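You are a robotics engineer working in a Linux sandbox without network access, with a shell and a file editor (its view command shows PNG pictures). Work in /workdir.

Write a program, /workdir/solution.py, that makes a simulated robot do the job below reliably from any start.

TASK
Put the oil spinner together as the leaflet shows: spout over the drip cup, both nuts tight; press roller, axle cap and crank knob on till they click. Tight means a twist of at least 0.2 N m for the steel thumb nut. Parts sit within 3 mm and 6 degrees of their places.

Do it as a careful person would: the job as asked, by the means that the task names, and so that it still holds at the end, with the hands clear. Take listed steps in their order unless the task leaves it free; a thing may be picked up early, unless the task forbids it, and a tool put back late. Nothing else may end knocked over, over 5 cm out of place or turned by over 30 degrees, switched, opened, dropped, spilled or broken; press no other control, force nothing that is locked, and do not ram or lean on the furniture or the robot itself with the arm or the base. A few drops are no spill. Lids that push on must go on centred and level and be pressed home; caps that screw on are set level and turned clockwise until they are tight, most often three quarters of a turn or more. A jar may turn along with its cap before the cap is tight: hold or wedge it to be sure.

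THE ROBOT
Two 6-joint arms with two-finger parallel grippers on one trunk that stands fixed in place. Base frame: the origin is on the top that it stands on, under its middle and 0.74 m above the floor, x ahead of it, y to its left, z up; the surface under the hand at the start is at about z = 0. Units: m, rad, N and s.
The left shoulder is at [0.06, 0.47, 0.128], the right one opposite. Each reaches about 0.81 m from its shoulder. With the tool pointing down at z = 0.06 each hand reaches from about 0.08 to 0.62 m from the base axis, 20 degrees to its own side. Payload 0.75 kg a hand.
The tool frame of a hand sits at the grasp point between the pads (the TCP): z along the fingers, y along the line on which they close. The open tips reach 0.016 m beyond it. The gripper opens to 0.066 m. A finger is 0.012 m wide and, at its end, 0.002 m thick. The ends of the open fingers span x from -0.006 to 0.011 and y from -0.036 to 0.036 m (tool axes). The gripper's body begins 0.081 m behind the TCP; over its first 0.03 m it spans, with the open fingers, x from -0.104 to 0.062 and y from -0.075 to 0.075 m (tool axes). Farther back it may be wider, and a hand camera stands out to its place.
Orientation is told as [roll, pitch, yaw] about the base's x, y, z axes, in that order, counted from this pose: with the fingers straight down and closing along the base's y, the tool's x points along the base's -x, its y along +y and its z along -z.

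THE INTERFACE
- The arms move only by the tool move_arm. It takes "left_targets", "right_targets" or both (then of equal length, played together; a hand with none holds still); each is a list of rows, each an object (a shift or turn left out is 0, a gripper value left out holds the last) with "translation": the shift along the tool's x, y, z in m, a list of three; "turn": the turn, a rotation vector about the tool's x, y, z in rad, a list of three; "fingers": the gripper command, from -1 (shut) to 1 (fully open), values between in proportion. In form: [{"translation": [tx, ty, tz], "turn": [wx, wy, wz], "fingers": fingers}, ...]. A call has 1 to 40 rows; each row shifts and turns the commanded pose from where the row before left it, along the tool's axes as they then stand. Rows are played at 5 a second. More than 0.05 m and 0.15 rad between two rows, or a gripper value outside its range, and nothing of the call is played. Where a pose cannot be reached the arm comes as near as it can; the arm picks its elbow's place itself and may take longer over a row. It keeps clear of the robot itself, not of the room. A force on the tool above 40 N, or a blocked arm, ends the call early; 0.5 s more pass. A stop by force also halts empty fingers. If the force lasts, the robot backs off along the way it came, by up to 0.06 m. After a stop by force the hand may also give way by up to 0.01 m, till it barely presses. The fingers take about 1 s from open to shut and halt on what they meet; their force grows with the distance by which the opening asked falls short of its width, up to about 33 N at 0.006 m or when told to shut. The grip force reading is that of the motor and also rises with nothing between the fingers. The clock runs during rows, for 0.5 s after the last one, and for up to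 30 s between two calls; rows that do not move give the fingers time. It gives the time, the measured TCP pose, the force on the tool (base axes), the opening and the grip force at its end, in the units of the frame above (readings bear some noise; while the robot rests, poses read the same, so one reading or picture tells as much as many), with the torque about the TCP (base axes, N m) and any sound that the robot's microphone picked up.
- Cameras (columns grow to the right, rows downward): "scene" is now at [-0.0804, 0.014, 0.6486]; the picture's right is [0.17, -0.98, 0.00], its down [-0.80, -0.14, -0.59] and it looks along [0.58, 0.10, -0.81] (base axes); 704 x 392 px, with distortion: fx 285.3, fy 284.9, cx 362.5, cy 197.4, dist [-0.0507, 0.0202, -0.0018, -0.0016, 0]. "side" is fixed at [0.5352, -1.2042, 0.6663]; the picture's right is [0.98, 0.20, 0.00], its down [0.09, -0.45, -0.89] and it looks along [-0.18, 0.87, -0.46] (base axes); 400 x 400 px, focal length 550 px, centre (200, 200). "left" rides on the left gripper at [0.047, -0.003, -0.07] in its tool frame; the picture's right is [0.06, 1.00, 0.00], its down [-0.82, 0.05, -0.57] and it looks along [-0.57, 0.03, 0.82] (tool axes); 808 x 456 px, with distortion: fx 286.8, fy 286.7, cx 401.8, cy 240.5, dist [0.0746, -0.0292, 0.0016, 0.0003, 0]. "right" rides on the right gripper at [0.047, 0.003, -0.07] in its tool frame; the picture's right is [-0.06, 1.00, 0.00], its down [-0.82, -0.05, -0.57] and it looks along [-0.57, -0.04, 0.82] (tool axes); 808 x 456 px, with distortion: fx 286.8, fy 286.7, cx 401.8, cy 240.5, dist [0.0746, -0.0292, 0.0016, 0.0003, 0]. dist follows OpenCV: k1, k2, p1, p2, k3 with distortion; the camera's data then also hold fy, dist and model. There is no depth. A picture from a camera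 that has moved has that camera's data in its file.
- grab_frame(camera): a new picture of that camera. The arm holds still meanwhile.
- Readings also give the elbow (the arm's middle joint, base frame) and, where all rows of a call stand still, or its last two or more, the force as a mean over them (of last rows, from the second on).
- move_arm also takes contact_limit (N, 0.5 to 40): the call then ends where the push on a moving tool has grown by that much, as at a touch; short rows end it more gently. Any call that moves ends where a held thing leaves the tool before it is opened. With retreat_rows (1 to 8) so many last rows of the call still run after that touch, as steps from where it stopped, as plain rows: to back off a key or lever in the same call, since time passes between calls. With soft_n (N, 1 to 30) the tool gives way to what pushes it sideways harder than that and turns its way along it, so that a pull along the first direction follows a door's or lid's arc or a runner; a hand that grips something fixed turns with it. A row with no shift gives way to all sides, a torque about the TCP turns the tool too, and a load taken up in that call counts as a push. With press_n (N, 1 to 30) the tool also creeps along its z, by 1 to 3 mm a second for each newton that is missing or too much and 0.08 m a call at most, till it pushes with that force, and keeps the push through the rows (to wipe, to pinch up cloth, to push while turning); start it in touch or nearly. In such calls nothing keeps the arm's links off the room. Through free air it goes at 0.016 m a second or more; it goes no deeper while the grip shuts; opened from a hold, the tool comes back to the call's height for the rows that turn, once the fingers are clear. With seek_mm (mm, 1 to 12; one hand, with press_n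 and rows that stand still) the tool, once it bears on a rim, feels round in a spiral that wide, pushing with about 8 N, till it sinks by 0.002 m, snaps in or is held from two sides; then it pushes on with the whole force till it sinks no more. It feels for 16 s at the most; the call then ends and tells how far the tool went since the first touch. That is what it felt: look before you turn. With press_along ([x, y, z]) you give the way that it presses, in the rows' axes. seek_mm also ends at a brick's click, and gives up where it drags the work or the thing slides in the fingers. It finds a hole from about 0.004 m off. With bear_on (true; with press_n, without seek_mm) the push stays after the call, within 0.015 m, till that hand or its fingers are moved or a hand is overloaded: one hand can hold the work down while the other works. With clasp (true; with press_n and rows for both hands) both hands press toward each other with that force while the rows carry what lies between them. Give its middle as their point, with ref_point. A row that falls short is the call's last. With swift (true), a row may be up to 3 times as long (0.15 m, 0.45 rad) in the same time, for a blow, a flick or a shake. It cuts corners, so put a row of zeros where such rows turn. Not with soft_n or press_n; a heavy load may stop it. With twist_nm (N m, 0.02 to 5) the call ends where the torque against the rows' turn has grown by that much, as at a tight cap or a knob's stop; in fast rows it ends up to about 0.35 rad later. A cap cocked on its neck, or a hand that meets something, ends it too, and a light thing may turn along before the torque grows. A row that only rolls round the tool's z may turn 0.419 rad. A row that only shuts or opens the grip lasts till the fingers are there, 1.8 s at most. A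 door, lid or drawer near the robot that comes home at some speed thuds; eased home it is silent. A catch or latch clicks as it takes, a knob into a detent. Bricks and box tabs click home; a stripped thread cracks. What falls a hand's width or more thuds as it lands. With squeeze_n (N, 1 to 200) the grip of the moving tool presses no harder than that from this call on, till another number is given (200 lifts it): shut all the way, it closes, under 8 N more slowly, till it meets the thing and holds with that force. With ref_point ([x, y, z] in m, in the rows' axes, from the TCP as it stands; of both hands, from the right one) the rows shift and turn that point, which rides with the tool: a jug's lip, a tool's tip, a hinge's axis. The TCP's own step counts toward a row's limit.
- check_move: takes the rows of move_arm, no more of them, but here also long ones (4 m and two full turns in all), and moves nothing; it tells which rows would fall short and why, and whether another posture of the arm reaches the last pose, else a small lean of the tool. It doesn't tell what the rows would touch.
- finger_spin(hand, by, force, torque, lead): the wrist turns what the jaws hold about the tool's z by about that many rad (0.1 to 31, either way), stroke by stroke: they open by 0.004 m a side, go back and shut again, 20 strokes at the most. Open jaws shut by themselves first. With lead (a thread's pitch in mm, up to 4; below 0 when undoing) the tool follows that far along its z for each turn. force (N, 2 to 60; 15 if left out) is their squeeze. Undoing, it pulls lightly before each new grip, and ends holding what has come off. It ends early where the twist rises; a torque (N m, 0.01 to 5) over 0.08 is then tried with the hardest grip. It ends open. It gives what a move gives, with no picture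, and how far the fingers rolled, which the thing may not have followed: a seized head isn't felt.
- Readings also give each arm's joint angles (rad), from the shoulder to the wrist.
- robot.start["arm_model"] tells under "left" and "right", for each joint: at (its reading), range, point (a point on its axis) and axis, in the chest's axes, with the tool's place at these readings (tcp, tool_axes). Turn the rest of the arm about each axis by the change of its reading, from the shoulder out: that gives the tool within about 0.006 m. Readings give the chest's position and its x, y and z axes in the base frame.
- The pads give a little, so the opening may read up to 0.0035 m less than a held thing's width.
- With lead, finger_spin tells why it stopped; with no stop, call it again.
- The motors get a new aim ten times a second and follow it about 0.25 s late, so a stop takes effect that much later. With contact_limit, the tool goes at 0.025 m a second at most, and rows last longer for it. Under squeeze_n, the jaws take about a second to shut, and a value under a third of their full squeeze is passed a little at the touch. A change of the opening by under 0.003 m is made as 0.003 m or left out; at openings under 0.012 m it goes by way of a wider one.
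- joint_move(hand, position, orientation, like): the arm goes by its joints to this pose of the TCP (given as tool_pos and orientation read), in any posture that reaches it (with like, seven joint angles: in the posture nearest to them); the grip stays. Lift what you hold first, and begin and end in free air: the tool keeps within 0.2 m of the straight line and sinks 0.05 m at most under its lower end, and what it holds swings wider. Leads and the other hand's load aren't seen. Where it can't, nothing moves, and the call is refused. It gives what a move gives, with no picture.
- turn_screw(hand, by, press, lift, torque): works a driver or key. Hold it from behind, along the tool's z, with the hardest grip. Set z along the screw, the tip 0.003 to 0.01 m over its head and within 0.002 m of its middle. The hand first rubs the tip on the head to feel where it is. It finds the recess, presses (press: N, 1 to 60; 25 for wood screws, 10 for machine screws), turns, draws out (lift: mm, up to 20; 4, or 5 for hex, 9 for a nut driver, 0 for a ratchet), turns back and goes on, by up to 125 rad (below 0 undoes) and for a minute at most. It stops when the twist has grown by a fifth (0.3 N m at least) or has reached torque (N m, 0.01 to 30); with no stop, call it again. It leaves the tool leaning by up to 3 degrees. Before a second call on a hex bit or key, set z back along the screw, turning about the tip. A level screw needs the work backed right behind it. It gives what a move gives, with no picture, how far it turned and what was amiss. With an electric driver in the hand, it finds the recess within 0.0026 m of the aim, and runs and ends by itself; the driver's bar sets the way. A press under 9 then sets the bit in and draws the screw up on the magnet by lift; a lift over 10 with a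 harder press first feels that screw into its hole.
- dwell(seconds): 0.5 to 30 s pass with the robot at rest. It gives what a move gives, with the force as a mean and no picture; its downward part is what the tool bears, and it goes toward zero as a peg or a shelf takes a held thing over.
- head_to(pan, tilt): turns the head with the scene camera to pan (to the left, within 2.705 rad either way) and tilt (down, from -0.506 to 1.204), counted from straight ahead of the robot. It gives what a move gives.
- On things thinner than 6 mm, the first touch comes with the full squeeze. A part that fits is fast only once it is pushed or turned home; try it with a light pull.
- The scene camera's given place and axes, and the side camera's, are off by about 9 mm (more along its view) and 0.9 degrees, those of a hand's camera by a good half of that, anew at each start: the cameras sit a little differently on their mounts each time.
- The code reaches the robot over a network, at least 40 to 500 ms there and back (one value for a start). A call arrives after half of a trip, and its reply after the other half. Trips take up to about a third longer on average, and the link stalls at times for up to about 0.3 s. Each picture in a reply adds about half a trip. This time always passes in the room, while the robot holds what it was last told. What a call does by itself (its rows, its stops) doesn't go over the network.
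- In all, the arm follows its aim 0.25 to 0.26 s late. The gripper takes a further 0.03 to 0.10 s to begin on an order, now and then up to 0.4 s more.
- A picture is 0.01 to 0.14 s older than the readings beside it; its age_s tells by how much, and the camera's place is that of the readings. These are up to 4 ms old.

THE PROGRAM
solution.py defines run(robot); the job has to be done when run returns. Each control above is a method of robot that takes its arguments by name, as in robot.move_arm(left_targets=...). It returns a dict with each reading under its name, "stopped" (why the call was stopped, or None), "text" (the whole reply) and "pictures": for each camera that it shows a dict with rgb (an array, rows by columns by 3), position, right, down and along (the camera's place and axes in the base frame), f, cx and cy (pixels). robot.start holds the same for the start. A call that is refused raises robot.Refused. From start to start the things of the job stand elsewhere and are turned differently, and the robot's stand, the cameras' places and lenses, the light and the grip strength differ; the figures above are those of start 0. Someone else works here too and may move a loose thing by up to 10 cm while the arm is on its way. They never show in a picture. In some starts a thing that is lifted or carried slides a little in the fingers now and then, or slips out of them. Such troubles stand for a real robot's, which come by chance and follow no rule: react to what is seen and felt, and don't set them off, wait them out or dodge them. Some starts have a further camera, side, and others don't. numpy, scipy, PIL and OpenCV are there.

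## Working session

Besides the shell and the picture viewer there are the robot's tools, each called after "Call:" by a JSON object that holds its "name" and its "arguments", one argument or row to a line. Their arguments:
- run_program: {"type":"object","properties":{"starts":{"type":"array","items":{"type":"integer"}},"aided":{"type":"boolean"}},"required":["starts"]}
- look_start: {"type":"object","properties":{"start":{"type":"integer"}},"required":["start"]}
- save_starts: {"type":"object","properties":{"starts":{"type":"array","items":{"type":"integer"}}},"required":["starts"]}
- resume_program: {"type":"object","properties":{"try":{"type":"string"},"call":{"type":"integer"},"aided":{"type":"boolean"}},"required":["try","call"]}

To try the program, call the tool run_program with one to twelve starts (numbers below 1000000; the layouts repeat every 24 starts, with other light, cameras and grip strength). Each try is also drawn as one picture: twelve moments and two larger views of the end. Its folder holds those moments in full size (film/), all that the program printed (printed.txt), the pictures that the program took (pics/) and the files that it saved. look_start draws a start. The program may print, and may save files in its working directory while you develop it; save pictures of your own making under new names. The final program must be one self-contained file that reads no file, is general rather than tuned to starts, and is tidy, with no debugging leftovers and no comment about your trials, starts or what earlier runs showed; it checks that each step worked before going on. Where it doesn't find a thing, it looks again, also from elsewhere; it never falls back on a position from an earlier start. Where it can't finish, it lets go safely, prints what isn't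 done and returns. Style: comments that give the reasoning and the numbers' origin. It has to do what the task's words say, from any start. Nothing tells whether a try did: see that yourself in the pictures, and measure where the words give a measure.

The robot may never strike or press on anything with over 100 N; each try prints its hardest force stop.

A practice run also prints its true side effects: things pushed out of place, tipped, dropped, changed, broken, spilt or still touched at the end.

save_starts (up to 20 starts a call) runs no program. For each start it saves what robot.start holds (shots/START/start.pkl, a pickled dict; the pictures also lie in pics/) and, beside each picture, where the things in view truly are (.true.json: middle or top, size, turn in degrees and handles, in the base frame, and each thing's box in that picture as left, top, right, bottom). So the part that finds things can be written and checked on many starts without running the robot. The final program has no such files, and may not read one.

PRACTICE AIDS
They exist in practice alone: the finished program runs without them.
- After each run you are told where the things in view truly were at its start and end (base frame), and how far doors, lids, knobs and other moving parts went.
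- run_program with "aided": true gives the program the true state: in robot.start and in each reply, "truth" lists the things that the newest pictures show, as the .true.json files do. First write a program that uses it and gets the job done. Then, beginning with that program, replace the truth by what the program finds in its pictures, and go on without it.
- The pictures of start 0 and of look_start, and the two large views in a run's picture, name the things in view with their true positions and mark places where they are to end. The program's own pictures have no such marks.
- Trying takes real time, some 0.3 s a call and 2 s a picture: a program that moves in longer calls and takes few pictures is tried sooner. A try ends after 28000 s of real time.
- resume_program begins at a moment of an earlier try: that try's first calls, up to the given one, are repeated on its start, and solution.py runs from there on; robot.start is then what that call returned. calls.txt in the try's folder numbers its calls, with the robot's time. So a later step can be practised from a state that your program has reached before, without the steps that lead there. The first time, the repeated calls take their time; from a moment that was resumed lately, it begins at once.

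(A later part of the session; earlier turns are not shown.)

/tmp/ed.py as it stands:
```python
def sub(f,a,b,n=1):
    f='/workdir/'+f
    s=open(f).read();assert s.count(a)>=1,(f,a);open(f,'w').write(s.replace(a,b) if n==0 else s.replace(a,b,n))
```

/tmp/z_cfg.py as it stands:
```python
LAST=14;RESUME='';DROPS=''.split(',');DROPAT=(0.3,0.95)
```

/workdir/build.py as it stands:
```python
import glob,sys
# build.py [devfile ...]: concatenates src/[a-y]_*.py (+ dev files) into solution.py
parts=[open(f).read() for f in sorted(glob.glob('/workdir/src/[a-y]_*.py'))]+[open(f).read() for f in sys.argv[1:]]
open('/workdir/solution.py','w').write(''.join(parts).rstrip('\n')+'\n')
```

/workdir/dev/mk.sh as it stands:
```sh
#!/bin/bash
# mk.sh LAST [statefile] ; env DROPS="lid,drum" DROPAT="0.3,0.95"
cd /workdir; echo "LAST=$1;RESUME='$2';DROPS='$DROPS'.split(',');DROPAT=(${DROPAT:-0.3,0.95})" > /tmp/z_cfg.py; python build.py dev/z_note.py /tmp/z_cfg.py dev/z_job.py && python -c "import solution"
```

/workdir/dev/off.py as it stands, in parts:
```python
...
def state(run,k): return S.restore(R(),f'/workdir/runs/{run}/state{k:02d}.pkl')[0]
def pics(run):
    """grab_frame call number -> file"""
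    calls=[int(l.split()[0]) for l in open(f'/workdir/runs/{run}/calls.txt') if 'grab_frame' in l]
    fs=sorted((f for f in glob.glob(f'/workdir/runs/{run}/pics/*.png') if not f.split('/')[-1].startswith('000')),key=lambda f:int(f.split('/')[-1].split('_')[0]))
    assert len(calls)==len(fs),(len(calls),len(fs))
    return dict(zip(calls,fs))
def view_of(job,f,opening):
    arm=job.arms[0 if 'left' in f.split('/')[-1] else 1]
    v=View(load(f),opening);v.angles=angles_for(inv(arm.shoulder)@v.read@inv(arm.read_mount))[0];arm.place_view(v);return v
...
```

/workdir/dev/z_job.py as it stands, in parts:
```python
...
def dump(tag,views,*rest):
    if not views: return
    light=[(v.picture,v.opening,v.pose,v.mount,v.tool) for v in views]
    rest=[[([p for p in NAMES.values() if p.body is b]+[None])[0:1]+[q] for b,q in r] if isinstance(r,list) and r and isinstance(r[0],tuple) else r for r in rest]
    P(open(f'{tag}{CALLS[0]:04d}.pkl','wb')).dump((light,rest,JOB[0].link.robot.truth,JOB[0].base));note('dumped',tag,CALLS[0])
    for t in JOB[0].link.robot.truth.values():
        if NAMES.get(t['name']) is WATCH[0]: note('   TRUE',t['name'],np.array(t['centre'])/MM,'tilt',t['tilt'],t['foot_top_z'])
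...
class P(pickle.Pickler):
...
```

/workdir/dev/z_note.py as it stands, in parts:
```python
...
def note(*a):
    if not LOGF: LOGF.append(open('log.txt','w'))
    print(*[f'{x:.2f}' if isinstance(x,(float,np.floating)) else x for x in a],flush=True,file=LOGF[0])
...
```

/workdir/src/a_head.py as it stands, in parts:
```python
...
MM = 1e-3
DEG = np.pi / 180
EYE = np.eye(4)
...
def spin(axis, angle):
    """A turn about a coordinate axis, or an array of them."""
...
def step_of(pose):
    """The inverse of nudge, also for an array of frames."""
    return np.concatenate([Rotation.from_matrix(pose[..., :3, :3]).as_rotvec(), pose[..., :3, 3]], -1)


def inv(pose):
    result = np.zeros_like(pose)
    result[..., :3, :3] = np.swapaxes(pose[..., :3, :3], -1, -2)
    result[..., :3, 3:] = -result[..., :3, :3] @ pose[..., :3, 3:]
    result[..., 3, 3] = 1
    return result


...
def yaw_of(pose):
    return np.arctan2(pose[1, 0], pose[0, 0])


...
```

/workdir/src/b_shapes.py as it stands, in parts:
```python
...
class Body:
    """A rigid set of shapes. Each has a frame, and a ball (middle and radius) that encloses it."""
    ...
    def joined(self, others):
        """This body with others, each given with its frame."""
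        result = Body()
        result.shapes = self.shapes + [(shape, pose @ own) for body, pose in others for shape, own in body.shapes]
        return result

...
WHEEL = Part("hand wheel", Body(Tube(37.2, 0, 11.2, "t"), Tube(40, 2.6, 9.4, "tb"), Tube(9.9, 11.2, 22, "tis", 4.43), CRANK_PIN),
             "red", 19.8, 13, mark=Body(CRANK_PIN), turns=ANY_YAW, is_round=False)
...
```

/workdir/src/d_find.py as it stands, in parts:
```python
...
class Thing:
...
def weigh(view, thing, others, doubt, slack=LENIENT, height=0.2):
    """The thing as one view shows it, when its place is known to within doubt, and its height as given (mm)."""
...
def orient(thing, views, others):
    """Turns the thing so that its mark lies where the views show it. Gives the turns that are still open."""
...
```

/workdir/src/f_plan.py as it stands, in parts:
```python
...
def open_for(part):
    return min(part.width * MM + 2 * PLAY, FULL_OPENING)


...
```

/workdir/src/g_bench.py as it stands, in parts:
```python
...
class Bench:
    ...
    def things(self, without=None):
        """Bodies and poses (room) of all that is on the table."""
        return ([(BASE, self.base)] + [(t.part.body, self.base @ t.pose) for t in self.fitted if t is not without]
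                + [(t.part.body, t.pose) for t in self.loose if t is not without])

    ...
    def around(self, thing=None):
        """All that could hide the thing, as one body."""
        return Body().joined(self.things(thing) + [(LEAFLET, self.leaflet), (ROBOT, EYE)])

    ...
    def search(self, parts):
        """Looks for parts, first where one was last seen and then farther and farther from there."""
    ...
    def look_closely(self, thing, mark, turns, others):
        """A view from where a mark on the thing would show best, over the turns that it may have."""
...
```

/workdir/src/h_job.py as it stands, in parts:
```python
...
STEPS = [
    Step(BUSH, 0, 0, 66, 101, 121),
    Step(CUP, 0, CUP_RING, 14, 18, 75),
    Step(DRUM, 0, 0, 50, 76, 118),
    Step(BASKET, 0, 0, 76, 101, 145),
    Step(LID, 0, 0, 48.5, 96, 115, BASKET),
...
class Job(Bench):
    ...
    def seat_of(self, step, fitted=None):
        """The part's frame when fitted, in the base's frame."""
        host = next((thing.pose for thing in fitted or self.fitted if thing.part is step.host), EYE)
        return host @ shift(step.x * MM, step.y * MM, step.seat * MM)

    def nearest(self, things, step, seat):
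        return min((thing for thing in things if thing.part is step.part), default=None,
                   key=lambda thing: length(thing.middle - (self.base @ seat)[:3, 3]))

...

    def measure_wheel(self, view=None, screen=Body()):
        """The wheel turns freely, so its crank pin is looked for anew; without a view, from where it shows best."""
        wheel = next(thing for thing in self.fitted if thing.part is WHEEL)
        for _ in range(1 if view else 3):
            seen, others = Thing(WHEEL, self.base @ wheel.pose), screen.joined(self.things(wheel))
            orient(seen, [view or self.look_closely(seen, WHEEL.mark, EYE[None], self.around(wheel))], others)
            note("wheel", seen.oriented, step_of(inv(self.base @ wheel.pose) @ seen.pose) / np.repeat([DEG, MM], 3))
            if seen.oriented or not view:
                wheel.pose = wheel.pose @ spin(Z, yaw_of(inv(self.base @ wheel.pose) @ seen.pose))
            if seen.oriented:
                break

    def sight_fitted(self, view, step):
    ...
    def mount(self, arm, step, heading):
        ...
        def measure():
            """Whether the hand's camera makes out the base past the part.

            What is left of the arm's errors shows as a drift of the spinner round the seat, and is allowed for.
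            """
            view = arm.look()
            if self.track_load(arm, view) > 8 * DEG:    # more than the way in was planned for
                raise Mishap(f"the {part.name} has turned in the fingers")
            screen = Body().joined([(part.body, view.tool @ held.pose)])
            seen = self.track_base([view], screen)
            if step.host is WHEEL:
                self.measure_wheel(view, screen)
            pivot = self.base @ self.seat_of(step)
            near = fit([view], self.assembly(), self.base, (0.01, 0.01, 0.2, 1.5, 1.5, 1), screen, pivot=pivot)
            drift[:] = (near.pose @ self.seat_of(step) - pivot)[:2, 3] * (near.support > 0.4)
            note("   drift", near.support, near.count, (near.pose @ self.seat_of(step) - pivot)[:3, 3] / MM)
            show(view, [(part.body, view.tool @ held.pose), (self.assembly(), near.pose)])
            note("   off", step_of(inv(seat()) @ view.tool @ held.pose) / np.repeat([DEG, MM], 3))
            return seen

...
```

```bash
cd /workdir && for r in runs/039_start[1234680] runs/03[678]_start*; do echo $r; awk '/==== step 13/{f=1} f' $r/log.txt | grep -E "^wheel|^orient hand|^in |MISHAP|^in2" | cut -c1-60 | tr '\n' ';' | sed 's/orient hand wheel//g; s/  */ /g' | cut -c1-700; echo; done
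```

```text
runs/039_start0
 [0.71] 0.32;wheel True [-0. 0. 1.37 -0.18 0.7 -0.74]; [0.26] 0.00;wheel True [ 0. -0. -6.4 -0.65 0.52 0.01]; [0.06] 0.01;wheel False [ 0. 0. -15. 0. 0. 0.];in -0.44 [-0.1 -1.24 0.61 2.44 1.01 13.56] [8.8, -7.1, 1; [] 0.00;wheel False [0. 0. 0. 0. 0. 0.];in -0.55 [ 0.3 -1.17 0.31 0.97 1.35 13.45] [7.1, -6.6, 1; [0.06] 0.00;wheel False [ 0. 0. -10.5 0. 0. 0. ];in -0.37 [-0.11 -1.18 0.1 2.75 -0.41 13.63] [9.0, -7.0, 1; [] 0.00;wheel False [0. 0. 0. 0. 0. 0.];in 0.09 [ 0.21 -1.31 0.01 2.97 0.43 14.09] [8.7, -6.5, 14; [0.03] 0.00;wheel False [ 0. 0. -10.5 0. 0. 0. ];in -0.12 [ 0.39 -0.91 0.13 1.19 1.36 13.88] [2.5, -2.4, 1; [0.07] 0.03;wheel False [ 0. 0. -9. 0. 0. 0.];in 0.06 [ 0.51 -0.79 -0.2 

runs/039_start1
 [0.81] -0.04;wheel True [-0. -0. 2.26 1.49 0.17 -0.76]; [] 0.00;wheel False [0. 0. 0. 0. 0. 0.]; [0.11] 0.00;wheel False [ 0. 0. -18. 0. 0. 0.];in -1.84 [-0.29 -0.8 0.45 2.7 0.26 12.16] [3.6, -5.2, 1; [0.13] 0.00;wheel False [ 0. 0. -18. 0. 0. 0.];in -10.87 [-0.14 0.22 0.12 0.41 -1.32 3.13] [-1.3, 1.0, ;

runs/039_start2
 [0.73] 0.40;wheel True [ 0. 0. -0.33 0.95 -0.21 -0.48]; [] 0.00;wheel False [ 0. 0. 0. -0. 0. 0.]; [0.13] 0.00;wheel False [ 0. 0. -18. -0. 0. 0.];in 0.94 [-0.01 -1.42 0.43 2.38 1. 14.94] [7.5, -4.7, 14; [0.13] 0.00;wheel False [ 0. 0. -18. -0. 0. 0.];in 0.84 [-0.25 -1.23 0.67 1.58 1.77 14.84] [6.5, -5.0, 14; [0.1] 0.00;wheel False [ 0. 0. -16.5 -0. 0. 0. ];in 1.01 [-0.08 -1.31 0.28 1.66 0.21 15.01] [7.2, -5.7, 14; [] 0.00;wheel False [ 0. 0. 0. -0. 0. 0.];in 1.05 [-0.14 -1.46 0.19 1.62 1.32 15.05] [9.8, -6.9, 15; [] 0.00;wheel False [ 0. 0. 0. -0. 0. 0.];in 1.04 [-0.01 -0.94 0.3 0.79 1.13 15.04] [5.1, -2.9, 12; [] 0.00;wheel False [ 0. 0. 0. -0. 0. 0.];in 1.32 [-0.01 -0.93 0.42 -0.81 1.36 

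runs/039_start3
 [0.7] 0.22;wheel True [-0. 0. -0.99 0.98 -0.56 -0.78]; [] 0.00;wheel False [0. 0. 0. 0. 0. 0.]; [0.22] 0.05;wheel False [ 0. 0. -18. 0. 0. 0.];in -1.97 [-0.43 0.7 0.31 0.01 -0.63 12.03] [13.7, -17.1,; [0.18] 0.04;wheel False [ 0. 0. -16.5 0. 0. 0. ];in -3.16 [-0.06 0.96 0.49 -1.51 -0.5 10.84] [6.7, -9.6, 5;in2 -9.78 [-0.38 0.31 -0.14 -1.91 0.69 4.22] [-3.3, 6.6, ;

runs/039_start4
 [0.83] 0.21;wheel True [ 0. -0. 0.25 0.98 -0.27 -1.04]; [0.16] 0.15;wheel False [ 0. 0. -21. 0. 0. 0.]; [0.1] 0.08;wheel False [ 0. 0. -21. 0. 0. 0.];in -11.39 [ 0.38 -0.34 -0.13 0.55 0.92 2.61] [1.5, -2.4, ;

runs/039_start6
 [0.74] 0.32;wheel True [ 0. 0. -0.79 0.36 -1.03 -0.74]; [0.75] 0.36;wheel True [ 0. 0. 0.13 0.54 -1.04 -0.65]; [0.72] 0.27;wheel True [ 0. 0. 0.15 0.28 -0.99 -0.71];in -10.23 [ 0.33 0.14 -0.29 -0.68 0.41 3.77] [2.5, 0.5, 4;

runs/039_start8
 [0.75] 0.44;wheel True [-0. 0. -0.48 0.1 -0.42 -0.09]; [0.23] 0.14;wheel False [ 0. 0. -25.5 0. 0. 0. ]; [0.38] 0.04;wheel True [ 0. 0. -26.14 1.51 -0.16 -0.31];in -5.92 [-0.51 0.13 -0.26 0.27 -0.76 8.08] [-4.5, 5.4, 1;MISHAP the crank knob does not click ; [0.77] 0.34;wheel True [-0. 0. 27.69 0.18 -0.49 -0.23]; [0.61] 0.27;wheel True [ 0. 0. -1.72 0.11 -0.39 -0.61]; [0.36] 0.03;wheel True [ 0. 0. -0.01 0.18 -0.5 -0.59];in -2.11 [-0.84 -0.25 0.13 -0.18 -0.26 11.89] [11.4, 14.0, ; [0.18] 0.02;wheel False [ 0. 0. 0. 0. -0. 0.];in -0.74 [-0.6 -0.17 -0.23 -1.16 1.09 13.26] [11.0, 12.3, ; [0.06] 0.01;wheel False [ 0. 0. 13.5 0. -0. 0. ];in -5.30 [-0.25 -0.1 -0.09 1.06 -0.42 8.7 ] [10.8, 13.1, ;i

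runs/036_start10

runs/036_start11
 [0.71] 0.43;wheel True [ 0. 0. 1.39 0.12 -0.24 -0.55]; [0.16] 0.00;wheel False [ 0. 0. -10.5 0. 0. 0. ]; [0.18] 0.00;wheel False [ 0. 0. -10.5 0. 0. 0. ];in -9.12 [-0.15 -0.14 -0.16 -0.23 -1.47 4.88] [0.9, 0.0, 4.;

runs/036_start7
 [0.59] 0.27;wheel True [ 0. -0. 1.73 0.58 -1.06 -0.59]; [0.29] 0.20;wheel False [ 0. 0. 174. 0. 0. 0.]; [0.57] 0.54;wheel False [0. 0. 0. 0. 0. 0.];in -10.86 [ 0.13 0.37 0.32 -0.56 -0.43 3.14] [1.0, -2.2, ;

runs/036_start9

runs/037_start9
 [0.57] 0.32;wheel True [ 0. -0. 0.57 0.16 -0.55 -0.45]; [0.73] 0.19;wheel True [ 0. 0. 0.02 0.84 -0.98 -0.62]; [0.69] 0.25;wheel True [ 0. 0. -0.32 0.92 -0.76 -0.29];in -1.54 [ 0.69 0.43 -0.13 0.16 -0.16 12.46] [16.6, 10.8, ; [0.67] 0.26;wheel True [ 0. 0. -0.23 0.62 -0.98 -0.51];in -0.51 [ 0.56 0.71 -0.23 -1.05 -0.01 13.49] [13.4, 8.5, 3; [0.73] 0.26;wheel True [ 0. 0. 0.03 0.4 -0.83 -0.49];in -9.48 [-0.12 -0.11 -0.05 1.11 0.04 4.52] [1.9, 1.0, 5.;

runs/038_start10
 [0.78] 0.30;wheel True [-0. -0. -2.17 0.28 -0.15 -0.24]; [] 0.00;wheel False [ 0. 0. 0. -0. 0. 0.]; [0.1] 0.06;wheel False [ 0. 0. 37.5 -0. 0. 0. ];in -8.90 [-0.49 0.15 0.03 -0.95 -0.97 5.1 ] [-0.3, -2.7, ;
```

```bash
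cd /workdir && cat src/d_find.py
```

```text
# ---------------------------------------------------------------- finding things

# The bounds of each colour's tint (see View.tint), from pictures of the parts in many lights.
COLOURS = {"green": [(-1.2, -0.6, -0.5), (0.3, -0.15, -0.08)], "blue": [(-1.2, -0.6, 0.15), (0.3, -0.1, 0.8)],
           "red": [(-1.2, 0.68, -0.35), (0.3, 1.6, 0.1)], "orange": [(-1.2, 0.33, -1.2), (0.3, 0.75, -0.25)],
           "tan": [(-0.7, 0.08, -0.5), (0.6, 0.32, -0.14)], "yellow": [(-1.4, 0.05, -3), (0.3, 0.4, -0.5)],
           "black": [(-3, -0.06, -0.06), (-0.55, 0.06, 0.06)], "white": [(0, -0.05, -0.08), (0.9, 0.06, 0.05)],
           "steel": [(-0.65, -0.05, -0.05), (0.4, 0.05, 0.05)]}

# The table is mapped from straight above, at the heights where the parts have their top edges.
CELL = 2 * MM
MAP_X, MAP_Y = np.arange(-0.02, 0.72, CELL), np.arange(-0.62, 0.68, CELL)
MAP_LEVELS = np.array([12, 26, 42, 80]) * MM
CONVINCING = 0.3    # the merit from which a thing counts as seen
FALL_RANGE = 0.13   # how far from under the hand a fallen part is looked for in every pose
LENIENT = 3.5       # how much more the colour of a thing that is expected may differ: shadows and reflections


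@dataclass(eq=False)
class Thing:
    part: Part
    pose: np.ndarray         # in the room while it is loose, in the tool's frame while held, else in the base's
    merit: float = 1.0       # how well the pictures bear it out, from 0 to 1
    oriented: bool = True    # false until its mark has been seen

    @property
    def middle(self):
        return apply(self.pose, (0, 0, self.part.height / 2))

    @property
    def lean(self):
        return round(lean_of(self.pose) / LYING) * LYING

    @property
    def askew(self):
        """Whether it leans on something, so that its lean is only roughly known."""
        return abs(lean_of(self.pose) - self.lean) > 1.5 * DEG

    @property
    def bottom(self):
        return apply(self.pose, self.part.body.cloud)[:, Z].min()


def likeness(tint, colour, slack=1.0):
    low, high = np.float32(COLOURS[colour])
    beyond = np.maximum(np.maximum((low - tint) / np.float32([slack, 1, 1]), tint - high), 0)    # shadows darken
    return np.exp(-((beyond / np.float32([0.15, 0.05, 0.05]) / slack) ** 2).sum(-1))


class Map:
    """The views' tints, projected onto one level and blended; near and steep views count most."""

    def __init__(self, views, level, screen=None):
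        points = np.column_stack(grid(MAP_X[::4], MAP_Y[::4], [level]))
        fine = np.stack(np.meshgrid(np.arange(len(MAP_Y)) / 4, np.arange(len(MAP_X)) / 4), -1).astype(np.float32)
        total, weights = 0, 1e-3
        for view in views:
            eye, local = view.pose[:3, 3], apply(inv(view.pose), points)
            weight = view.shows(local) * ((eye[Z] - level) / length(local) ** 2) ** 3
            if screen:
                weight[weight > 0] *= ~screen.hides(eye, points[weight > 0])
            coarse = np.c_[view.project(local), weight].reshape(len(MAP_X[::4]), -1, 3).astype(np.float32)
            coarse[..., 2] = cv2.erode(coarse[..., 2], np.ones((3, 3)))
            coarse = cv2.remap(coarse, fine, None, cv2.INTER_LINEAR, borderMode=cv2.BORDER_REPLICATE)
            total = total + coarse[..., 2:] * cv2.remap(view.tint, coarse[..., :2].copy(), None, cv2.INTER_LINEAR)
            weights = weights + coarse[..., 2:]
        self.tint = total / weights

    @cached_property
    def edges(self):
        """The products of the slopes, scaled so that a clear edge gives 1 across itself and 0 along itself."""
        x, y = np.gradient(self.tint, axis=(0, 1))
        products = np.array([(x * x).sum(-1), 2 * (x * y).sum(-1), (y * y).sum(-1)])
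        return products / (products[0] + products[2] + 0.04 ** 2)

    @staticmethod
    def mean_over(image, points, weights=1.0):
        """For each cell, the mean of the image over the points laid out round that cell."""
        cells = np.round(points[:, :2] / CELL).astype(int)
        half = abs(cells).max()
        kernel = np.zeros((2 * half + 1, 2 * half + 1), np.float32)
        np.add.at(kernel, tuple((cells + half).T), weights / len(points))
        return cv2.filter2D(image, -1, kernel, borderType=cv2.BORDER_CONSTANT)

    def filled(self, face, colour, poses):
        """For each cell, how much of the face has the colour in the best of the poses, and which pose that is."""
        coloured = likeness(self.tint, colour)
        scores = [self.mean_over(coloured, apply(pose, face)) for pose in poses]
        return np.max(scores, 0), np.argmax(scores, 0)

    def outlined(self, body):
        """For each cell, how much of the upright body's outline lies along edges."""
        points, tangents = body.outline(np.array([0, 0, 9.0]), 2 / CELL)
        x, y, _ = tangents.T
        return sum(self.mean_over(image, points, weights) for image, weights in zip(self.edges, (y * y, -x * y, x * x)))


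def peaks(scores, count):
    """The highest cells that lie 20 mm apart, if they come near the best: their indices and their shifts."""
    scores = cv2.GaussianBlur(scores, (0, 0), 1)
    scores = scores * (scores >= cv2.dilate(scores, np.ones((21, 21))))
    cells = [np.unravel_index(k, scores.shape) for k in np.argsort(-scores, None)[:count]]
    return [(cell, shift(MAP_X[cell[0]], MAP_Y[cell[1]])) for cell in cells if scores[cell] > max(0.6 * scores.max(), 0.1)]


def nearest_views(views, point, count):
    """The views that show the point largest and from most nearly above."""
    views = [view for view in views if view.shows(apply(inv(view.pose), [point]))[0]]
    return sorted(views, key=lambda view: length(view.pose[:3, 3] - point) ** 2 / (view.pose[Z, 3] - point[Z]))[:count]


def merit_of(view, part, found, others, slack):
    """How far a fit is borne out by edges and colour, from 0 to 1; it is less where little of the part shows."""
    eye, face = view.pose[:3, 3], apply(found.pose, part.face)
    face = apply(inv(view.pose), face[~others.joined([(part.body, found.pose)]).hides(eye, face)])
    colours = likeness(view.sample(view.tint, view.project(face[view.shows(face)])), part.colour, slack)
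    whole = len(part.body.outline(apply(inv(found.pose), eye), view.density(found.pose))[0])
    return found.support * colours.sum() / (len(colours) + 1) * min(found.count / min(0.6 * whole, 60), 1)


def weigh(view, thing, others, doubt, slack=LENIENT, height=0.2):
    """The thing as one view shows it, when its place is known to within doubt, and its height as given (mm)."""
    part = thing.part
    has_heading = part is BAR or thing.lean == LYING
    yaws = span(-1, 1, 0.34) * (4 if part is BAR else 12) * DEG if has_heading else [0]
    x, y, yaw = grid(*[span(-doubt, doubt, doubt / 6) * MM] * 2, yaws)
    pose = view.best_motion(part.body, thing.pose, about(thing.middle, shift(x, y) @ spin(Z, yaw)), others)
    spread = (2, 2, 2, 4, 4, 1.5) if thing.askew else (0.01, 0.01, 5 if has_heading else 0.01, 4, 4, height)
    found = fit([view], part.body, pose, spread, others, reach=4)
    return Thing(part, found.pose, merit_of(view, part, found, others, slack), thing.oriented)


def mark_outlines(thing, mark, turns, eye, density, others):
    """What the eye would see of the thing's mark after each of the turns: points, tangents, the turn's number."""
    part, found = thing.part, []
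    for number, pose in enumerate(thing.pose @ turns):
        points, tangents = mark.outline(apply(inv(pose), eye), density)
        found.append(np.c_[apply(pose, points), tangents @ pose[:3, :3].T, np.full(len(points), number)])
    found = np.vstack(found)
    found = found[~others.joined([(part.body, thing.pose)]).hides(eye, found[:, :3])]
    return found[:, :3], found[:, 3:6], found[:, 6].astype(int)


def edge_votes(view, thing, others):
    """For each of the thing's turns: above 0 if its mark would lie on edges, below if it would lie on none."""
    part, density = thing.part, view.density(thing.pose)
    points, tangents, numbers = mark_outlines(thing, part.mark, part.turns, view.pose[:3, 3], density, others)
    shown = view.shows(apply(inv(view.pose), points))
    pixels, normals = view.trace(points[shown], tangents[shown])
    whole = len(part.mark.outline(np.array([0, 0, -1.0]), density)[0])
    return np.bincount(numbers[shown], view.contrast(view.tones, pixels, 1.5 * normals) - 0.7, len(part.turns)) / whole


def hole_votes(view, thing, others):
    """For each end of a push-on part: up to 1 if it is darker in the middle, down to -1 if it is plain.

    The logs of brightness differ by 0.7 and more at a hole, by under 0.1 at a plain end.
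    """
    votes, eye = np.zeros(2), view.pose[:3, 3]
    for end, pose in enumerate(thing.pose @ thing.part.turns):
        points = apply(pose, np.vstack([ring(1.3 * MM, 0, 8)[0], ring(6.2 * MM, 0, 16)[0]]))
        local, facing = apply(inv(view.pose), points), unit(pose[:3, 3] - eye) @ pose[:3, Z]
        if facing > 0.25 and view.shows(local).all() and not others.hides(eye, points).any():
            light = view.sample(view.tint[..., 0], view.project(local))
            width = 7 * MM * facing * view.focal[0] / length(pose[:3, 3] - eye)    # of the hole, in pixels
            votes[end] = min(width / 6, 1) ** 2 * np.clip((np.median(light[8:]) - light[:8].mean()) / 0.15 - 1, -1, 1)
    return votes


def orient(thing, views, others):
    """Turns the thing so that its mark lies where the views show it. Gives the turns that are still open."""
    part, votes, sights = thing.part, [np.zeros(len(thing.part.turns))], [None]
    for view in views:
        seen = weigh(view, thing, others, 3)
        if seen.merit > CONVINCING:
            votes.append((hole_votes if part.mark is HOLE else edge_votes)(view, seen, others))
            sights.append((view, seen))
    scores = np.sum(votes, 0)
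    best = scores.argmax()
    turns = inv(part.turns[best]) @ part.turns
    rivals = (length(step_of(turns)[:, :3]) > 25 * DEG) & (scores > scores[best] - 0.25)
    # Where a mark may be at any angle, not seeing it elsewhere does not tell just where it is.
    thing.pose, thing.oriented = thing.pose @ part.turns[best], not rivals.any() and (len(turns) == 2 or scores[best] > 0.1)
    note("orient", part.name, np.array(votes)[1:, best], scores[length(step_of(turns)[:, :3]) > 25 * DEG].max())
    clearest = sights[np.array(votes)[:, best].argmax()]
    if thing.oriented and clearest and part.turns is ANY_YAW:
        view, seen = clearest
        thing.pose = fit([view], part.body, seen.pose @ part.turns[best], (0.01, 0.01, 2, 1, 1, 0.5), others, reach=3).pose
    return np.vstack([EYE[None], turns[rivals]])


def overlap(one, other):
    """Whether two things would be in the same place."""
    plans = [cKDTree(apply(thing.pose, thing.part.body.cloud)[:, :2]) for thing in (one, other)]
    return min(plans[0].query(other.middle[:2])[0], plans[1].query(one.middle[:2])[0]) < 9 * MM


def find(parts, views, known, screen, tumbled=False):
    """Things for as many of the parts as the views show, apart from the known bodies (body, pose).

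    Colour and outline on the map propose places; fitting the part to the best views of each decides.
    """
    maps, others, proposals = {}, Body().joined(known), []
    taken = cKDTree(np.vstack([apply(pose, body.cloud) for body, pose in known]))
    free = taken.query(np.column_stack(grid(MAP_X[::2], MAP_Y[::2], [0.012])), distance_upper_bound=8 * MM)[0] > 1
    free = cv2.resize(free.reshape(len(MAP_X[::2]), -1).astype(np.float32), (len(MAP_Y), len(MAP_X)))
    for part in dict.fromkeys(parts):
        for lean in part.rests[:2 if tumbled else 1]:
            yaws = np.arange(0, 180, 7.5 if part is BAR else 20) if part is BAR or lean == LYING else np.zeros(1)
            poses = spin(Z, yaws * DEG) @ part.resting(lean)
            level = abs(MAP_LEVELS - apply(poses[0], part.face)[:, Z].max() + 3 * MM).argmin()
            if level not in maps:
                maps[level] = Map(views, MAP_LEVELS[level], screen)
            scores, which = maps[level].filled(part.face, part.colour, poses)
            if len(poses) == 1:
                scores *= maps[level].outlined(part.body)
            for cell, place in peaks(scores * free, 5):
                thing = Thing(part, place @ poses[which[cell]], oriented=part.mark is None)
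                seen = sorted((weigh(view, thing, others, 7, 1) for view in nearest_views(views, thing.middle, 3)),
                              key=lambda thing: -thing.merit)
                if seen:
                    seen[0].merit = np.mean([thing.merit for thing in seen[:2]])
                    proposals.append(seen[0])
    found, wanted = [], list(parts)
    for thing in sorted(proposals, key=lambda thing: -thing.merit):
        if thing.merit > CONVINCING and thing.part in wanted and not any(overlap(thing, other) for other in found):
            wanted.remove(thing.part)
            found.append(thing)
    return found


def rests_near(part, known, near):
    """The ways in which a fallen part could rest on the known bodies: turns about its centre, and places for each.

    At each place and turn it is lowered till it touches; it would stay where no slight turn lets it sink further.
    """
    cell, step = (3 * MM, 15 * DEG) if part.radius < 20 * MM else (6 * MM, 11.25 * DEG)
    count, margin = int(FALL_RANGE / cell), int(length(part.body.cloud - part.centre).max() / cell) + 1
    points = np.vstack([apply(pose, body.surface(0.7 * cell)) for body, pose in known])
    cells = np.round((points - near)[:, :2] / cell).astype(int)
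    inside = (abs(cells) <= count + margin).all(1)
    ground = np.zeros((2 * (count + margin) + 1,) * 2, np.float32)
    np.maximum.at(ground, tuple(cells[inside].T + count + margin), points[inside, Z])
    shifted = sliding_window_view(ground, (2 * count + 1,) * 2)
    x, y = grid(*[np.arange(-count, count + 1) * cell] * 2)
    # Upside down, the other parts look the same or cannot be taken.
    leans = np.array([spin(Z, way) @ spin(Y, lean) @ spin(Z, -way)
                      for lean in span(0, UPTURNED if part in (CUP, NUT) else LYING, step)
                      for way in np.linspace(0, 2 * np.pi, int(2 * np.pi * np.sin(lean) / step) + 1, endpoint=False)])
    alike = leans[:, :3, Z] @ leans[:, :3, Z].T > np.cos(1.5 * step)
    for yaw in np.arange(0, 180, 7.5 if part is BAR else 180) * DEG:
        turns, heights = leans @ spin(Z, yaw) @ shift(*-part.centre), []
        for cloud in apply(turns, part.body.cloud).astype(np.float32):
            under = shifted[tuple(np.round(cloud[:, :2] / cell).astype(int).T + margin)]
            heights.append((under - cloud[:, Z, None, None]).max(0).ravel())
        heights = np.array(heights)
        for turn, height, neighbours in zip(turns, heights, alike):
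            stays = height < heights[neighbours].min(0) + 0.3 * MM
            if stays.any():
                yield turn, np.c_[near[X] + x, near[Y] + y, height][stays]


def rate_rests(part, views, rests):
    """The poses of the rests, sorted by the contrast along their outline and the colour within it."""
    blur, rated = 1.2 if part.radius < 20 * MM else 2.5, []
    images = [(cv2.GaussianBlur(view.tones, (0, 0), blur), likeness(view.tint, part.colour, 2)) for view in views]
    for turn, places in rests:
        typical, poses, scores = shift(*places.mean(0)) @ turn, shift(*places.T) @ turn, []
        for view, (tones, colour) in zip(views, images):
            eye, face = apply(inv(typical), view.pose[:3, 3]), part.face[::len(part.face) // 40 + 1]
            points, tangents = (some[::len(some) // 40 + 1] for some in part.body.outline(eye, view.density(typical)))
            normals = view.trace(apply(typical, points), tangents @ turn[:3, :3].T)[1]
            outline, inside = (view.project(apply(inv(view.pose) @ poses, some))
                               for some in (points, face[~part.body.hides(eye, face)]))
            coloured = view.sample(colour, inside).sum(1) / (inside.shape[1] + 1)
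            scores.append(coloured * view.contrast(tones, outline, 1.5 * blur * normals).mean(1))
        scores = np.sort(scores, 0)[-3:].mean(0)    # it may be hidden in the other views
        rated += [(scores[k], poses[k]) for k in np.argsort(-scores)[:8]]
    return [pose for _, pose in sorted(rated, key=lambda rest: -rest[0])]


def find_fallen(part, views, known, near):
    """The part, in whatever pose it has come to rest near a point, or None."""
    others, tried, found = Body().joined(known), [], []

    def fitted(pose, spread, bonus=0.0):
        pose = fit(views, part.body, pose, spread, others, reach=9, pivot=shift(*apply(pose, part.centre))).pose
        merits = [merit_of(view, part, fit([view], part.body, pose, (0.3, 0.3, 0.3, 1, 1, 1), others, reach=3), others, 2)
                  for view in views]
        note("      rest", np.mean(sorted(merits)[-3:]) + bonus, apply(pose, (0, 0, part.height / 2)) / MM, lean_of(pose) / DEG, bonus, np.array(merits))
        return Thing(part, pose, np.mean(sorted(merits)[-3:]) + bonus, part.mark is None)

    for pose in rate_rests(part, views, rests_near(part, known, near)):
        face = apply(pose, part.face)
        if len(tried) < 20 and all(tree.query(face)[0].max() > 3 * MM + part.radius / 12 for tree in tried):
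            tried.append(cKDTree(face))
            found.append(fitted(pose, (8, 8, 8, 5, 5, 5)))
            if not Thing(part, pose).askew:    # the likelier rest, whose lean and height are known exactly
                found.append(fitted(pose, (0.01, 0.01, 8, 5, 5, 0.3), 0.08))
    best = max(found, key=lambda thing: thing.merit)
    return best if best.merit > CONVINCING + 0.1 else None


def find_base(view, body):
    """The best fit of the base, with what is fitted to it, to a green plate in the view."""
    poses, plate = spin(Z, np.arange(0, 360, 10) * DEG), Body(BASE.shapes[0][0]).surface(6 * MM)
    scores, which = Map([view], 12 * MM).filled(plate, "green", poses)
    x, y, yaw = grid(*[span(-18, 18, 3) * MM] * 2, span(-9, 9, 1.5) * DEG)
    fits = [Fit(EYE, 0.0, 0, EYE)]
    for cell, place in peaks(scores, 2):
        middle = apply(place @ poses[which[cell]], plate.mean(0))
        for turn in HEADINGS[::6]:    # the plate's plan alone hardly tells its sides apart
            pose = about(middle, spin(Z, turn)) @ place @ poses[which[cell]]
            pose = view.best_motion(body, pose, about(middle, shift(x, y) @ spin(Z, yaw)), blur=1.5)
            fits.append(fit([view], body, pose, (0.7, 0.7, 5, 15, 15, 8), reach=6))
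    note("base fits", np.array([f.support for f in fits]))
    return max(fits, key=lambda found: found.support)


def find_leaflet(view):
    """The leaflet, which faces the robot: the place of its sheet that is bright inside and has the table before it."""
    x, y = grid(span(0.3, 0.66, 0.004), span(-0.3, 0.3, 0.006))
    along, across = grid(span(4, 304, 20) * MM, span(-204, 204, 34) * MM)
    inside = apply(LEAFLET.shapes[0][1], np.c_[along, across, 0 * along])
    border = inside[(along < 5 * MM) | ((abs(across) > 200 * MM) & (along < 0.09))]
    outside = border + np.where(border[:, :1] < 5 * MM, (-10 * MM, 0, -8 * MM), np.sign(border * (0, 1, 0)) * 14 * MM)
    light = [view.sample(view.tint[..., 0], view.project(apply(inv(view.pose) @ shift(x, y), points))) for points in (border, outside)]
    best = np.clip(light[0] - light[1], -0.3, 0.3).mean(1).argmax()
    return shift(x[best], y[best])
```

```bash
cd /workdir && python - <<'E'
import sys; sys.path.insert(0,'/tmp')
from ed import sub
sub('src/h_job.py','''            if step.host is WHEEL:
                self.measure_wheel(view, screen)
''','')
sub('src/h_job.py','''    def measure_wheel(self, view=None, screen=Body()):
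        """The wheel turns freely, so its crank pin is looked for anew; without a view, from where it shows best."""
        wheel = next(thing for thing in self.fitted if thing.part is WHEEL)
        for _ in range(1 if view else 3):
            seen, others = Thing(WHEEL, self.base @ wheel.pose), screen.joined(self.things(wheel))
            orient(seen, [view or self.look_closely(seen, WHEEL.mark, EYE[None], self.around(wheel))], others)
            note("wheel", seen.oriented, step_of(inv(self.base @ wheel.pose) @ seen.pose) / np.repeat([DEG, MM], 3))
            if seen.oriented or not view:
                wheel.pose = wheel.pose @ spin(Z, yaw_of(inv(self.base @ wheel.pose) @ seen.pose))
            if seen.oriented:
                break
''','''    def measure_wheel(self):
        """The wheel turns freely, so its crank pin is looked for anew."""
        wheel = next(thing for thing in self.fitted if thing.part is WHEEL)
        for _ in range(3):
            seen, others = Thing(WHEEL, self.base @ wheel.pose), self.around(wheel)
            orient(seen, [self.look_closely(seen, WHEEL.mark, EYE[None], others)], others)
            note("wheel", seen.oriented, step_of(inv(self.base @ wheel.pose) @ seen.pose) / np.repeat([DEG, MM], 3))
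            wheel.pose = wheel.pose @ spin(Z, yaw_of(inv(self.base @ wheel.pose) @ seen.pose))
            if seen.oriented:
                break
''')
E
awk '/==== step 13/{f=1} f' runs/039_start2/log.txt | grep -E "knob|hole|\[v|MISHAP" | grep -v "^slip" | cut -c1-150 | awk 'NR<14 || NR>22' | head -50; grep -n "crank knob" runs/039_start2/log.txt | head -8
```

```text
measure crank knob 0.70 [-0.56  1.39 -0.07]
      [v0487_082]
   hole [0. 0.]
orient crank knob [0.] -0.10
measure crank knob 0.66 [ 0.32  0.76 -0.04]
      [v0489_083]
   hole [ 0. -1.]
orient crank knob [0. 0.] -1.01
chain crank knob 7.41 [('left', np.int64(11))]
move crank knob left True -35.00
measure crank knob 0.66 [-0.15 -2.4  -0.03]
      [v0491_084]
   hole [0. 0.]
      [v0514_090]
      [v0522_091]
      [v0527_092]
      [v0534_093]
      [v0541_094]
      [v0547_095]
      [v0554_096]
      [v0563_097]
MISHAP the crank knob does not go onto its pin 
measure crank knob 0.60 [ 0.58 -0.84 -0.06]
      [v0574_098]
   hole [0. 1.]
MISHAP the crank knob lies the other way round 
chain crank knob 20.56 [('right', np.int64(23)), ('right', np.int64(11))]
move crank knob right False 60.00
measure crank knob 0.93 [-0.55  0.97 -0.1 ]
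      [v0586_099]
   hole [1. 0.]
measure crank knob 0.71 [-1.34  0.04  0.18]
      [v0588_100]
   hole [0. 0.]
gripped crank knob 16.30 33.40
grip crank knob 0.81 79 [ 0.    0.04 -0.02  0.17 -0.17 -0.35] free 0.84 [ 0.27 -5.99 -0.34  0.99  0.19 -2.29]
      [v0590_101]
measure crank knob 0.68 [ 0.58 -0.3  -0.02]
      [v0598_102]
   hole [0. 0.]
chain crank knob 5.35 [('right', np.int64(11))]
move crank knob right True -35.00
measure crank knob 0.78 [ 1.52  0.2  -0.  ]
      [v0600_103]
   hole [0. 0.]
measure crank knob 0.66 [-0.46  0.36 -0.01]
      [v0602_104]
   hole [0. 0.]
gripped crank knob 16.30 33.50
grip crank knob 0.69 107 [ 0.01 -0.05 -0.06 -0.44 -0.17  0.34] free 0.79 [ 0.18 -0.47 -0.26 -0.13  0.01  0.72]
53:found crank knob 0.59 [0.39 0.24 0.01] 1.57
73:later crank knob 2.26
613:measure crank knob 0.70 [-0.56  1.39 -0.07]
616:orient crank knob [0.] -0.10
617:measure crank knob 0.66 [ 0.32  0.76 -0.04]
620:orient crank knob [0. 0.] -1.01
621:chain crank knob 7.41 [('left', np.int64(11))]
622:move crank knob left True -35.00
```

```bash
cd /workdir && cat dev/mont.py | head -20; python dev/mont.py /tmp/m.png 2 1.0 400 120 850 480 runs/039_start2/v0487_082.jpg runs/039_start2/v0489_083.jpg runs/039_start2/v0491_084.jpg runs/039_start2/v0574_098.jpg
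```

```text
import sys,cv2,numpy as np
# mont.py out cols scale x0 y0 x1 y1 files...
a=sys.argv; cols=int(a[2]); s=float(a[3]); x0,y0,x1,y1=map(int,a[4:8])
ims=[]
for f in a[8:]:
    im=cv2.imread(f)[y0:y1,x0:x1]
    im=cv2.resize(im,None,fx=s,fy=s,interpolation=cv2.INTER_CUBIC if s>1 else cv2.INTER_AREA)
    cv2.putText(im,f.split('/')[-1][:-4],(3,14),0,0.45,(0,255,255),1); ims.append(im)
while len(ims)%cols: ims.append(ims[0]*0)
cv2.imwrite(a[1],np.vstack([np.hstack(ims[i:i+cols]) for i in range(0,len(ims),cols)]))
```

View /tmp/m.png

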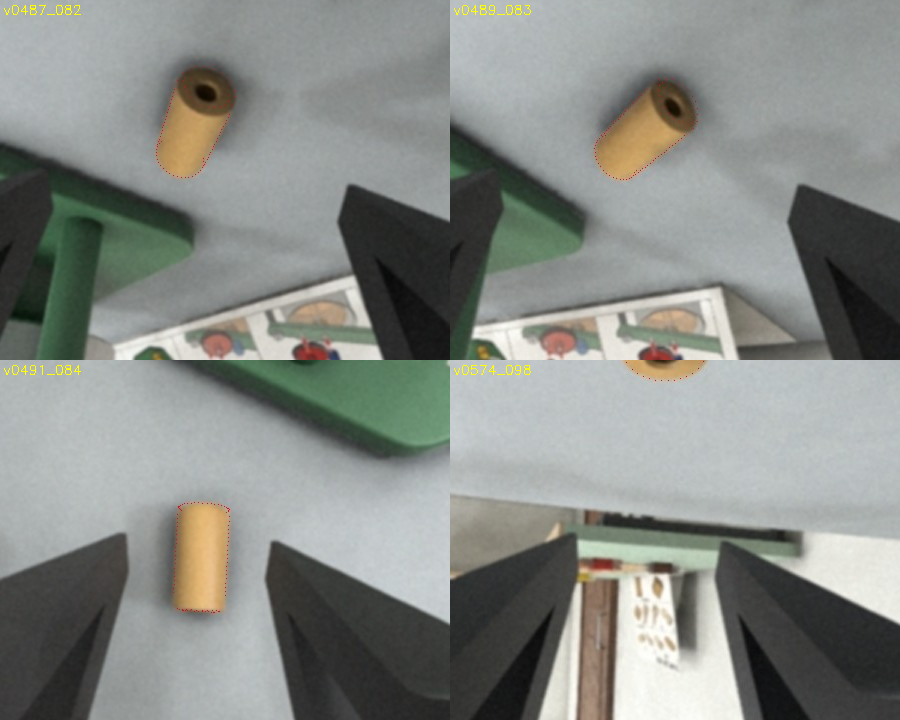

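```bash
cd /workdir && cat dev/measset.py; sed -n 1,60p src/c_vision.py
```

```text
exec(open('/workdir/dev/off.py').read())
def measset(runs,steps=range(14)):
    for run in runs:
        P=pics(run) if not run.startswith('035') else None
        for blk in open(f'/workdir/runs/{run}/log.txt').read().split('==== step ')[1:]:
            k=int(blk.split()[0])
            if k not in steps: continue
            L=blk.split('\n');job=state(run,k);step=STEPS[k];thing=job.nearest(job.loose,step,job.seat_of(step)) if k<14 else None
            if thing is None: continue
            for i,l in enumerate(L):
                if l.startswith(('gripped','MISHAP')): break
                if l.startswith('measure'):
                    call=int(re.search(r'v(\d+)',L[i+1]).group(1))
                    yield run,k,call,job,thing,view_of(job,P[call],open_for(step.part)),l
RUNS=[d.split('/')[-1] for d in sorted(glob.glob('/workdir/runs/028_*')+glob.glob('/workdir/runs/031_*'))]
# ---------------------------------------------------------------- pictures

# The outline of a finger as the hand's camera sees it (tool frame, mm, y outwards from the pad), fitted to
# pictures at several openings: its far edge, its tip and its near edge.
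FINGER_EDGES = np.array([[(-3.6, 0.5, 9.3), (-21.2, 5.4, -38.8)],
                         [(9.3, 0.0, 14.8), (3.3, 0.0, 14.75)],
                         [(15.3, 17.7, -21.3), (7.6, 0.5, 17.4)]])

# Brightness and two colour differences.
OPPONENTS = np.float32([[1 / 3, 1, 0.5], [1 / 3, -1, 0.5], [1 / 3, 0, -1]])


def finger_edges(opening, side):
    return (FINGER_EDGES + [0, opening / MM / 2, 0]) * [1, side, 1]


class View:
    """One picture. pose is the camera's frame in the room; a hand's camera also has a mount and fingers in view."""

    def __init__(self, picture, opening=None):
        self.rgb = cv2.GaussianBlur(picture["rgb"].astype(np.float32), (0, 0), 0.7)
        self.tones = np.sqrt(self.rgb + 10) @ OPPONENTS    # the root evens out the grain of dark and light places
        self.size = np.array(self.rgb.shape[1::-1])
        self.focal = np.array([picture["f"], picture.get("fy", picture["f"])])
        self.centre = np.array([picture["cx"], picture["cy"]])
        self.distortion = picture.get("dist", np.zeros(5))
        axes = Rotation.from_matrix(np.column_stack([picture["right"], picture["down"], picture["along"]]))
        self.read = self.pose = frame(axes.as_matrix(), picture["position"])
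        self.opening, self.mount = opening, None

    @cached_property
    def tint(self):
        """Logs of brightness, of red to green and of blue to green, counted from those of the bare table."""
        logs = np.log(self.rgb + 4) @ np.float32([[1 / 3, 1, 0], [1 / 3, -1, -1], [1 / 3, 0, 1]])
        points = apply(inv(self.pose), np.column_stack(grid(span(0.03, 0.6, 0.01), span(-0.55, 0.6, 0.01), [0])))
        samples = np.vstack([self.sample(logs, self.project(points[self.shows(points)])), (np.log(120), 0, 0)])
        return logs - np.median(samples[length(samples[:, 1:]) < 0.28], axis=0).astype(np.float32)    # it is grey

    def project(self, points):
        """Pixels of points in the camera's frame."""
        depth = np.maximum(points[..., Z], MM)
        x, y = np.clip(points[..., X] / depth, -2.2, 2.2), np.clip(points[..., Y] / depth, -1.4, 1.4)
        k1, k2, p1, p2, k3 = self.distortion
        r2 = np.minimum(x * x + y * y, 3.2)    # beyond the picture's corners the polynomial would fold back
        gain = 1 + r2 * (k1 + r2 * (k2 + r2 * k3))
        return self.centre + self.focal * np.stack([x * gain + 2 * p1 * x * y + p2 * (r2 + 2 * x * x),
                                                    y * gain + p1 * (r2 + 2 * y * y) + 2 * p2 * x * y], -1)

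    def shows(self, points):
        """Which points (camera's frame) lie within the picture and not behind the fingers."""
        pixels = self.project(points)
        seen = (points[..., Z] > 0.02) & (pixels > 5).all(-1) & (pixels < self.size - 6).all(-1)
        if self.mount is not None:
            rays = unit(points @ self.mount[:3, :3].T)
            for side in (-1, 1):
                edges = finger_edges(self.opening, side) * MM - self.mount[:3, 3]
                normals = unit(np.cross(edges[:, 0], edges[:, 1]))
                normals *= np.sign(normals @ edges[[2, 0, 0], [0, 1, 1]].T).diagonal()[:, None]
                seen &= (rays @ normals.T < -0.012).any(-1)    # 0.012 rad is some three pixels
            # The fingers' roots come into view from the sides as they shut.
```

```bash
cd /workdir && dev/mk.sh 14 && cat > /tmp/holeset.py <<'E'
exec(open('/workdir/dev/off.py').read())
import pickle
out=[]
for d in sorted(glob.glob('/workdir/runs/03[169]_start*')+glob.glob('/workdir/runs/028_*')):
    run=d.split('/')[-1]
    try: P=pics(run)
    except Exception as e: print(run,e);continue
    for blk in open(f'{d}/log.txt').read().split('==== step ')[1:]:
        k=int(blk.split()[0])
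        if k not in (11,12,13): continue
        L=blk.split('\n')
        try: job=state(run,k)
        except Exception as e: print(run,k,e);continue
        step=STEPS[k];thing=job.nearest(job.loose,step,job.seat_of(step))
        if thing is None: continue
        for i,l in enumerate(L):
            if l.startswith(('gripped','MISHAP')): break
            if l.startswith('measure'):
                call=int(re.search(r'v(\d+)',L[i+1]).group(1))
                for op in (0.066,):
                    v=view_of(job,P[call],open_for(step.part) if any(x.startswith('move') for x in L[:i]) else 0.066)
                    others=job.around(thing)
                    seen=weigh(v,thing,others,8)
                    out.append((run,k,call,v,seen,others))
class PP(pickle.Pickler):
    def persistent_id(s,o):
        if isinstance(o,Part): return o.name
for o in out: o[3].tint;o[3].__dict__.pop('picture',None)
PP(open('/tmp/holeset.pkl','wb')).dump(out);print(len(out))
E
time python /tmp/holeset.py
```

```text
134
real	0m34.078s
user	0m9.858s
sys	0m23.798s
```

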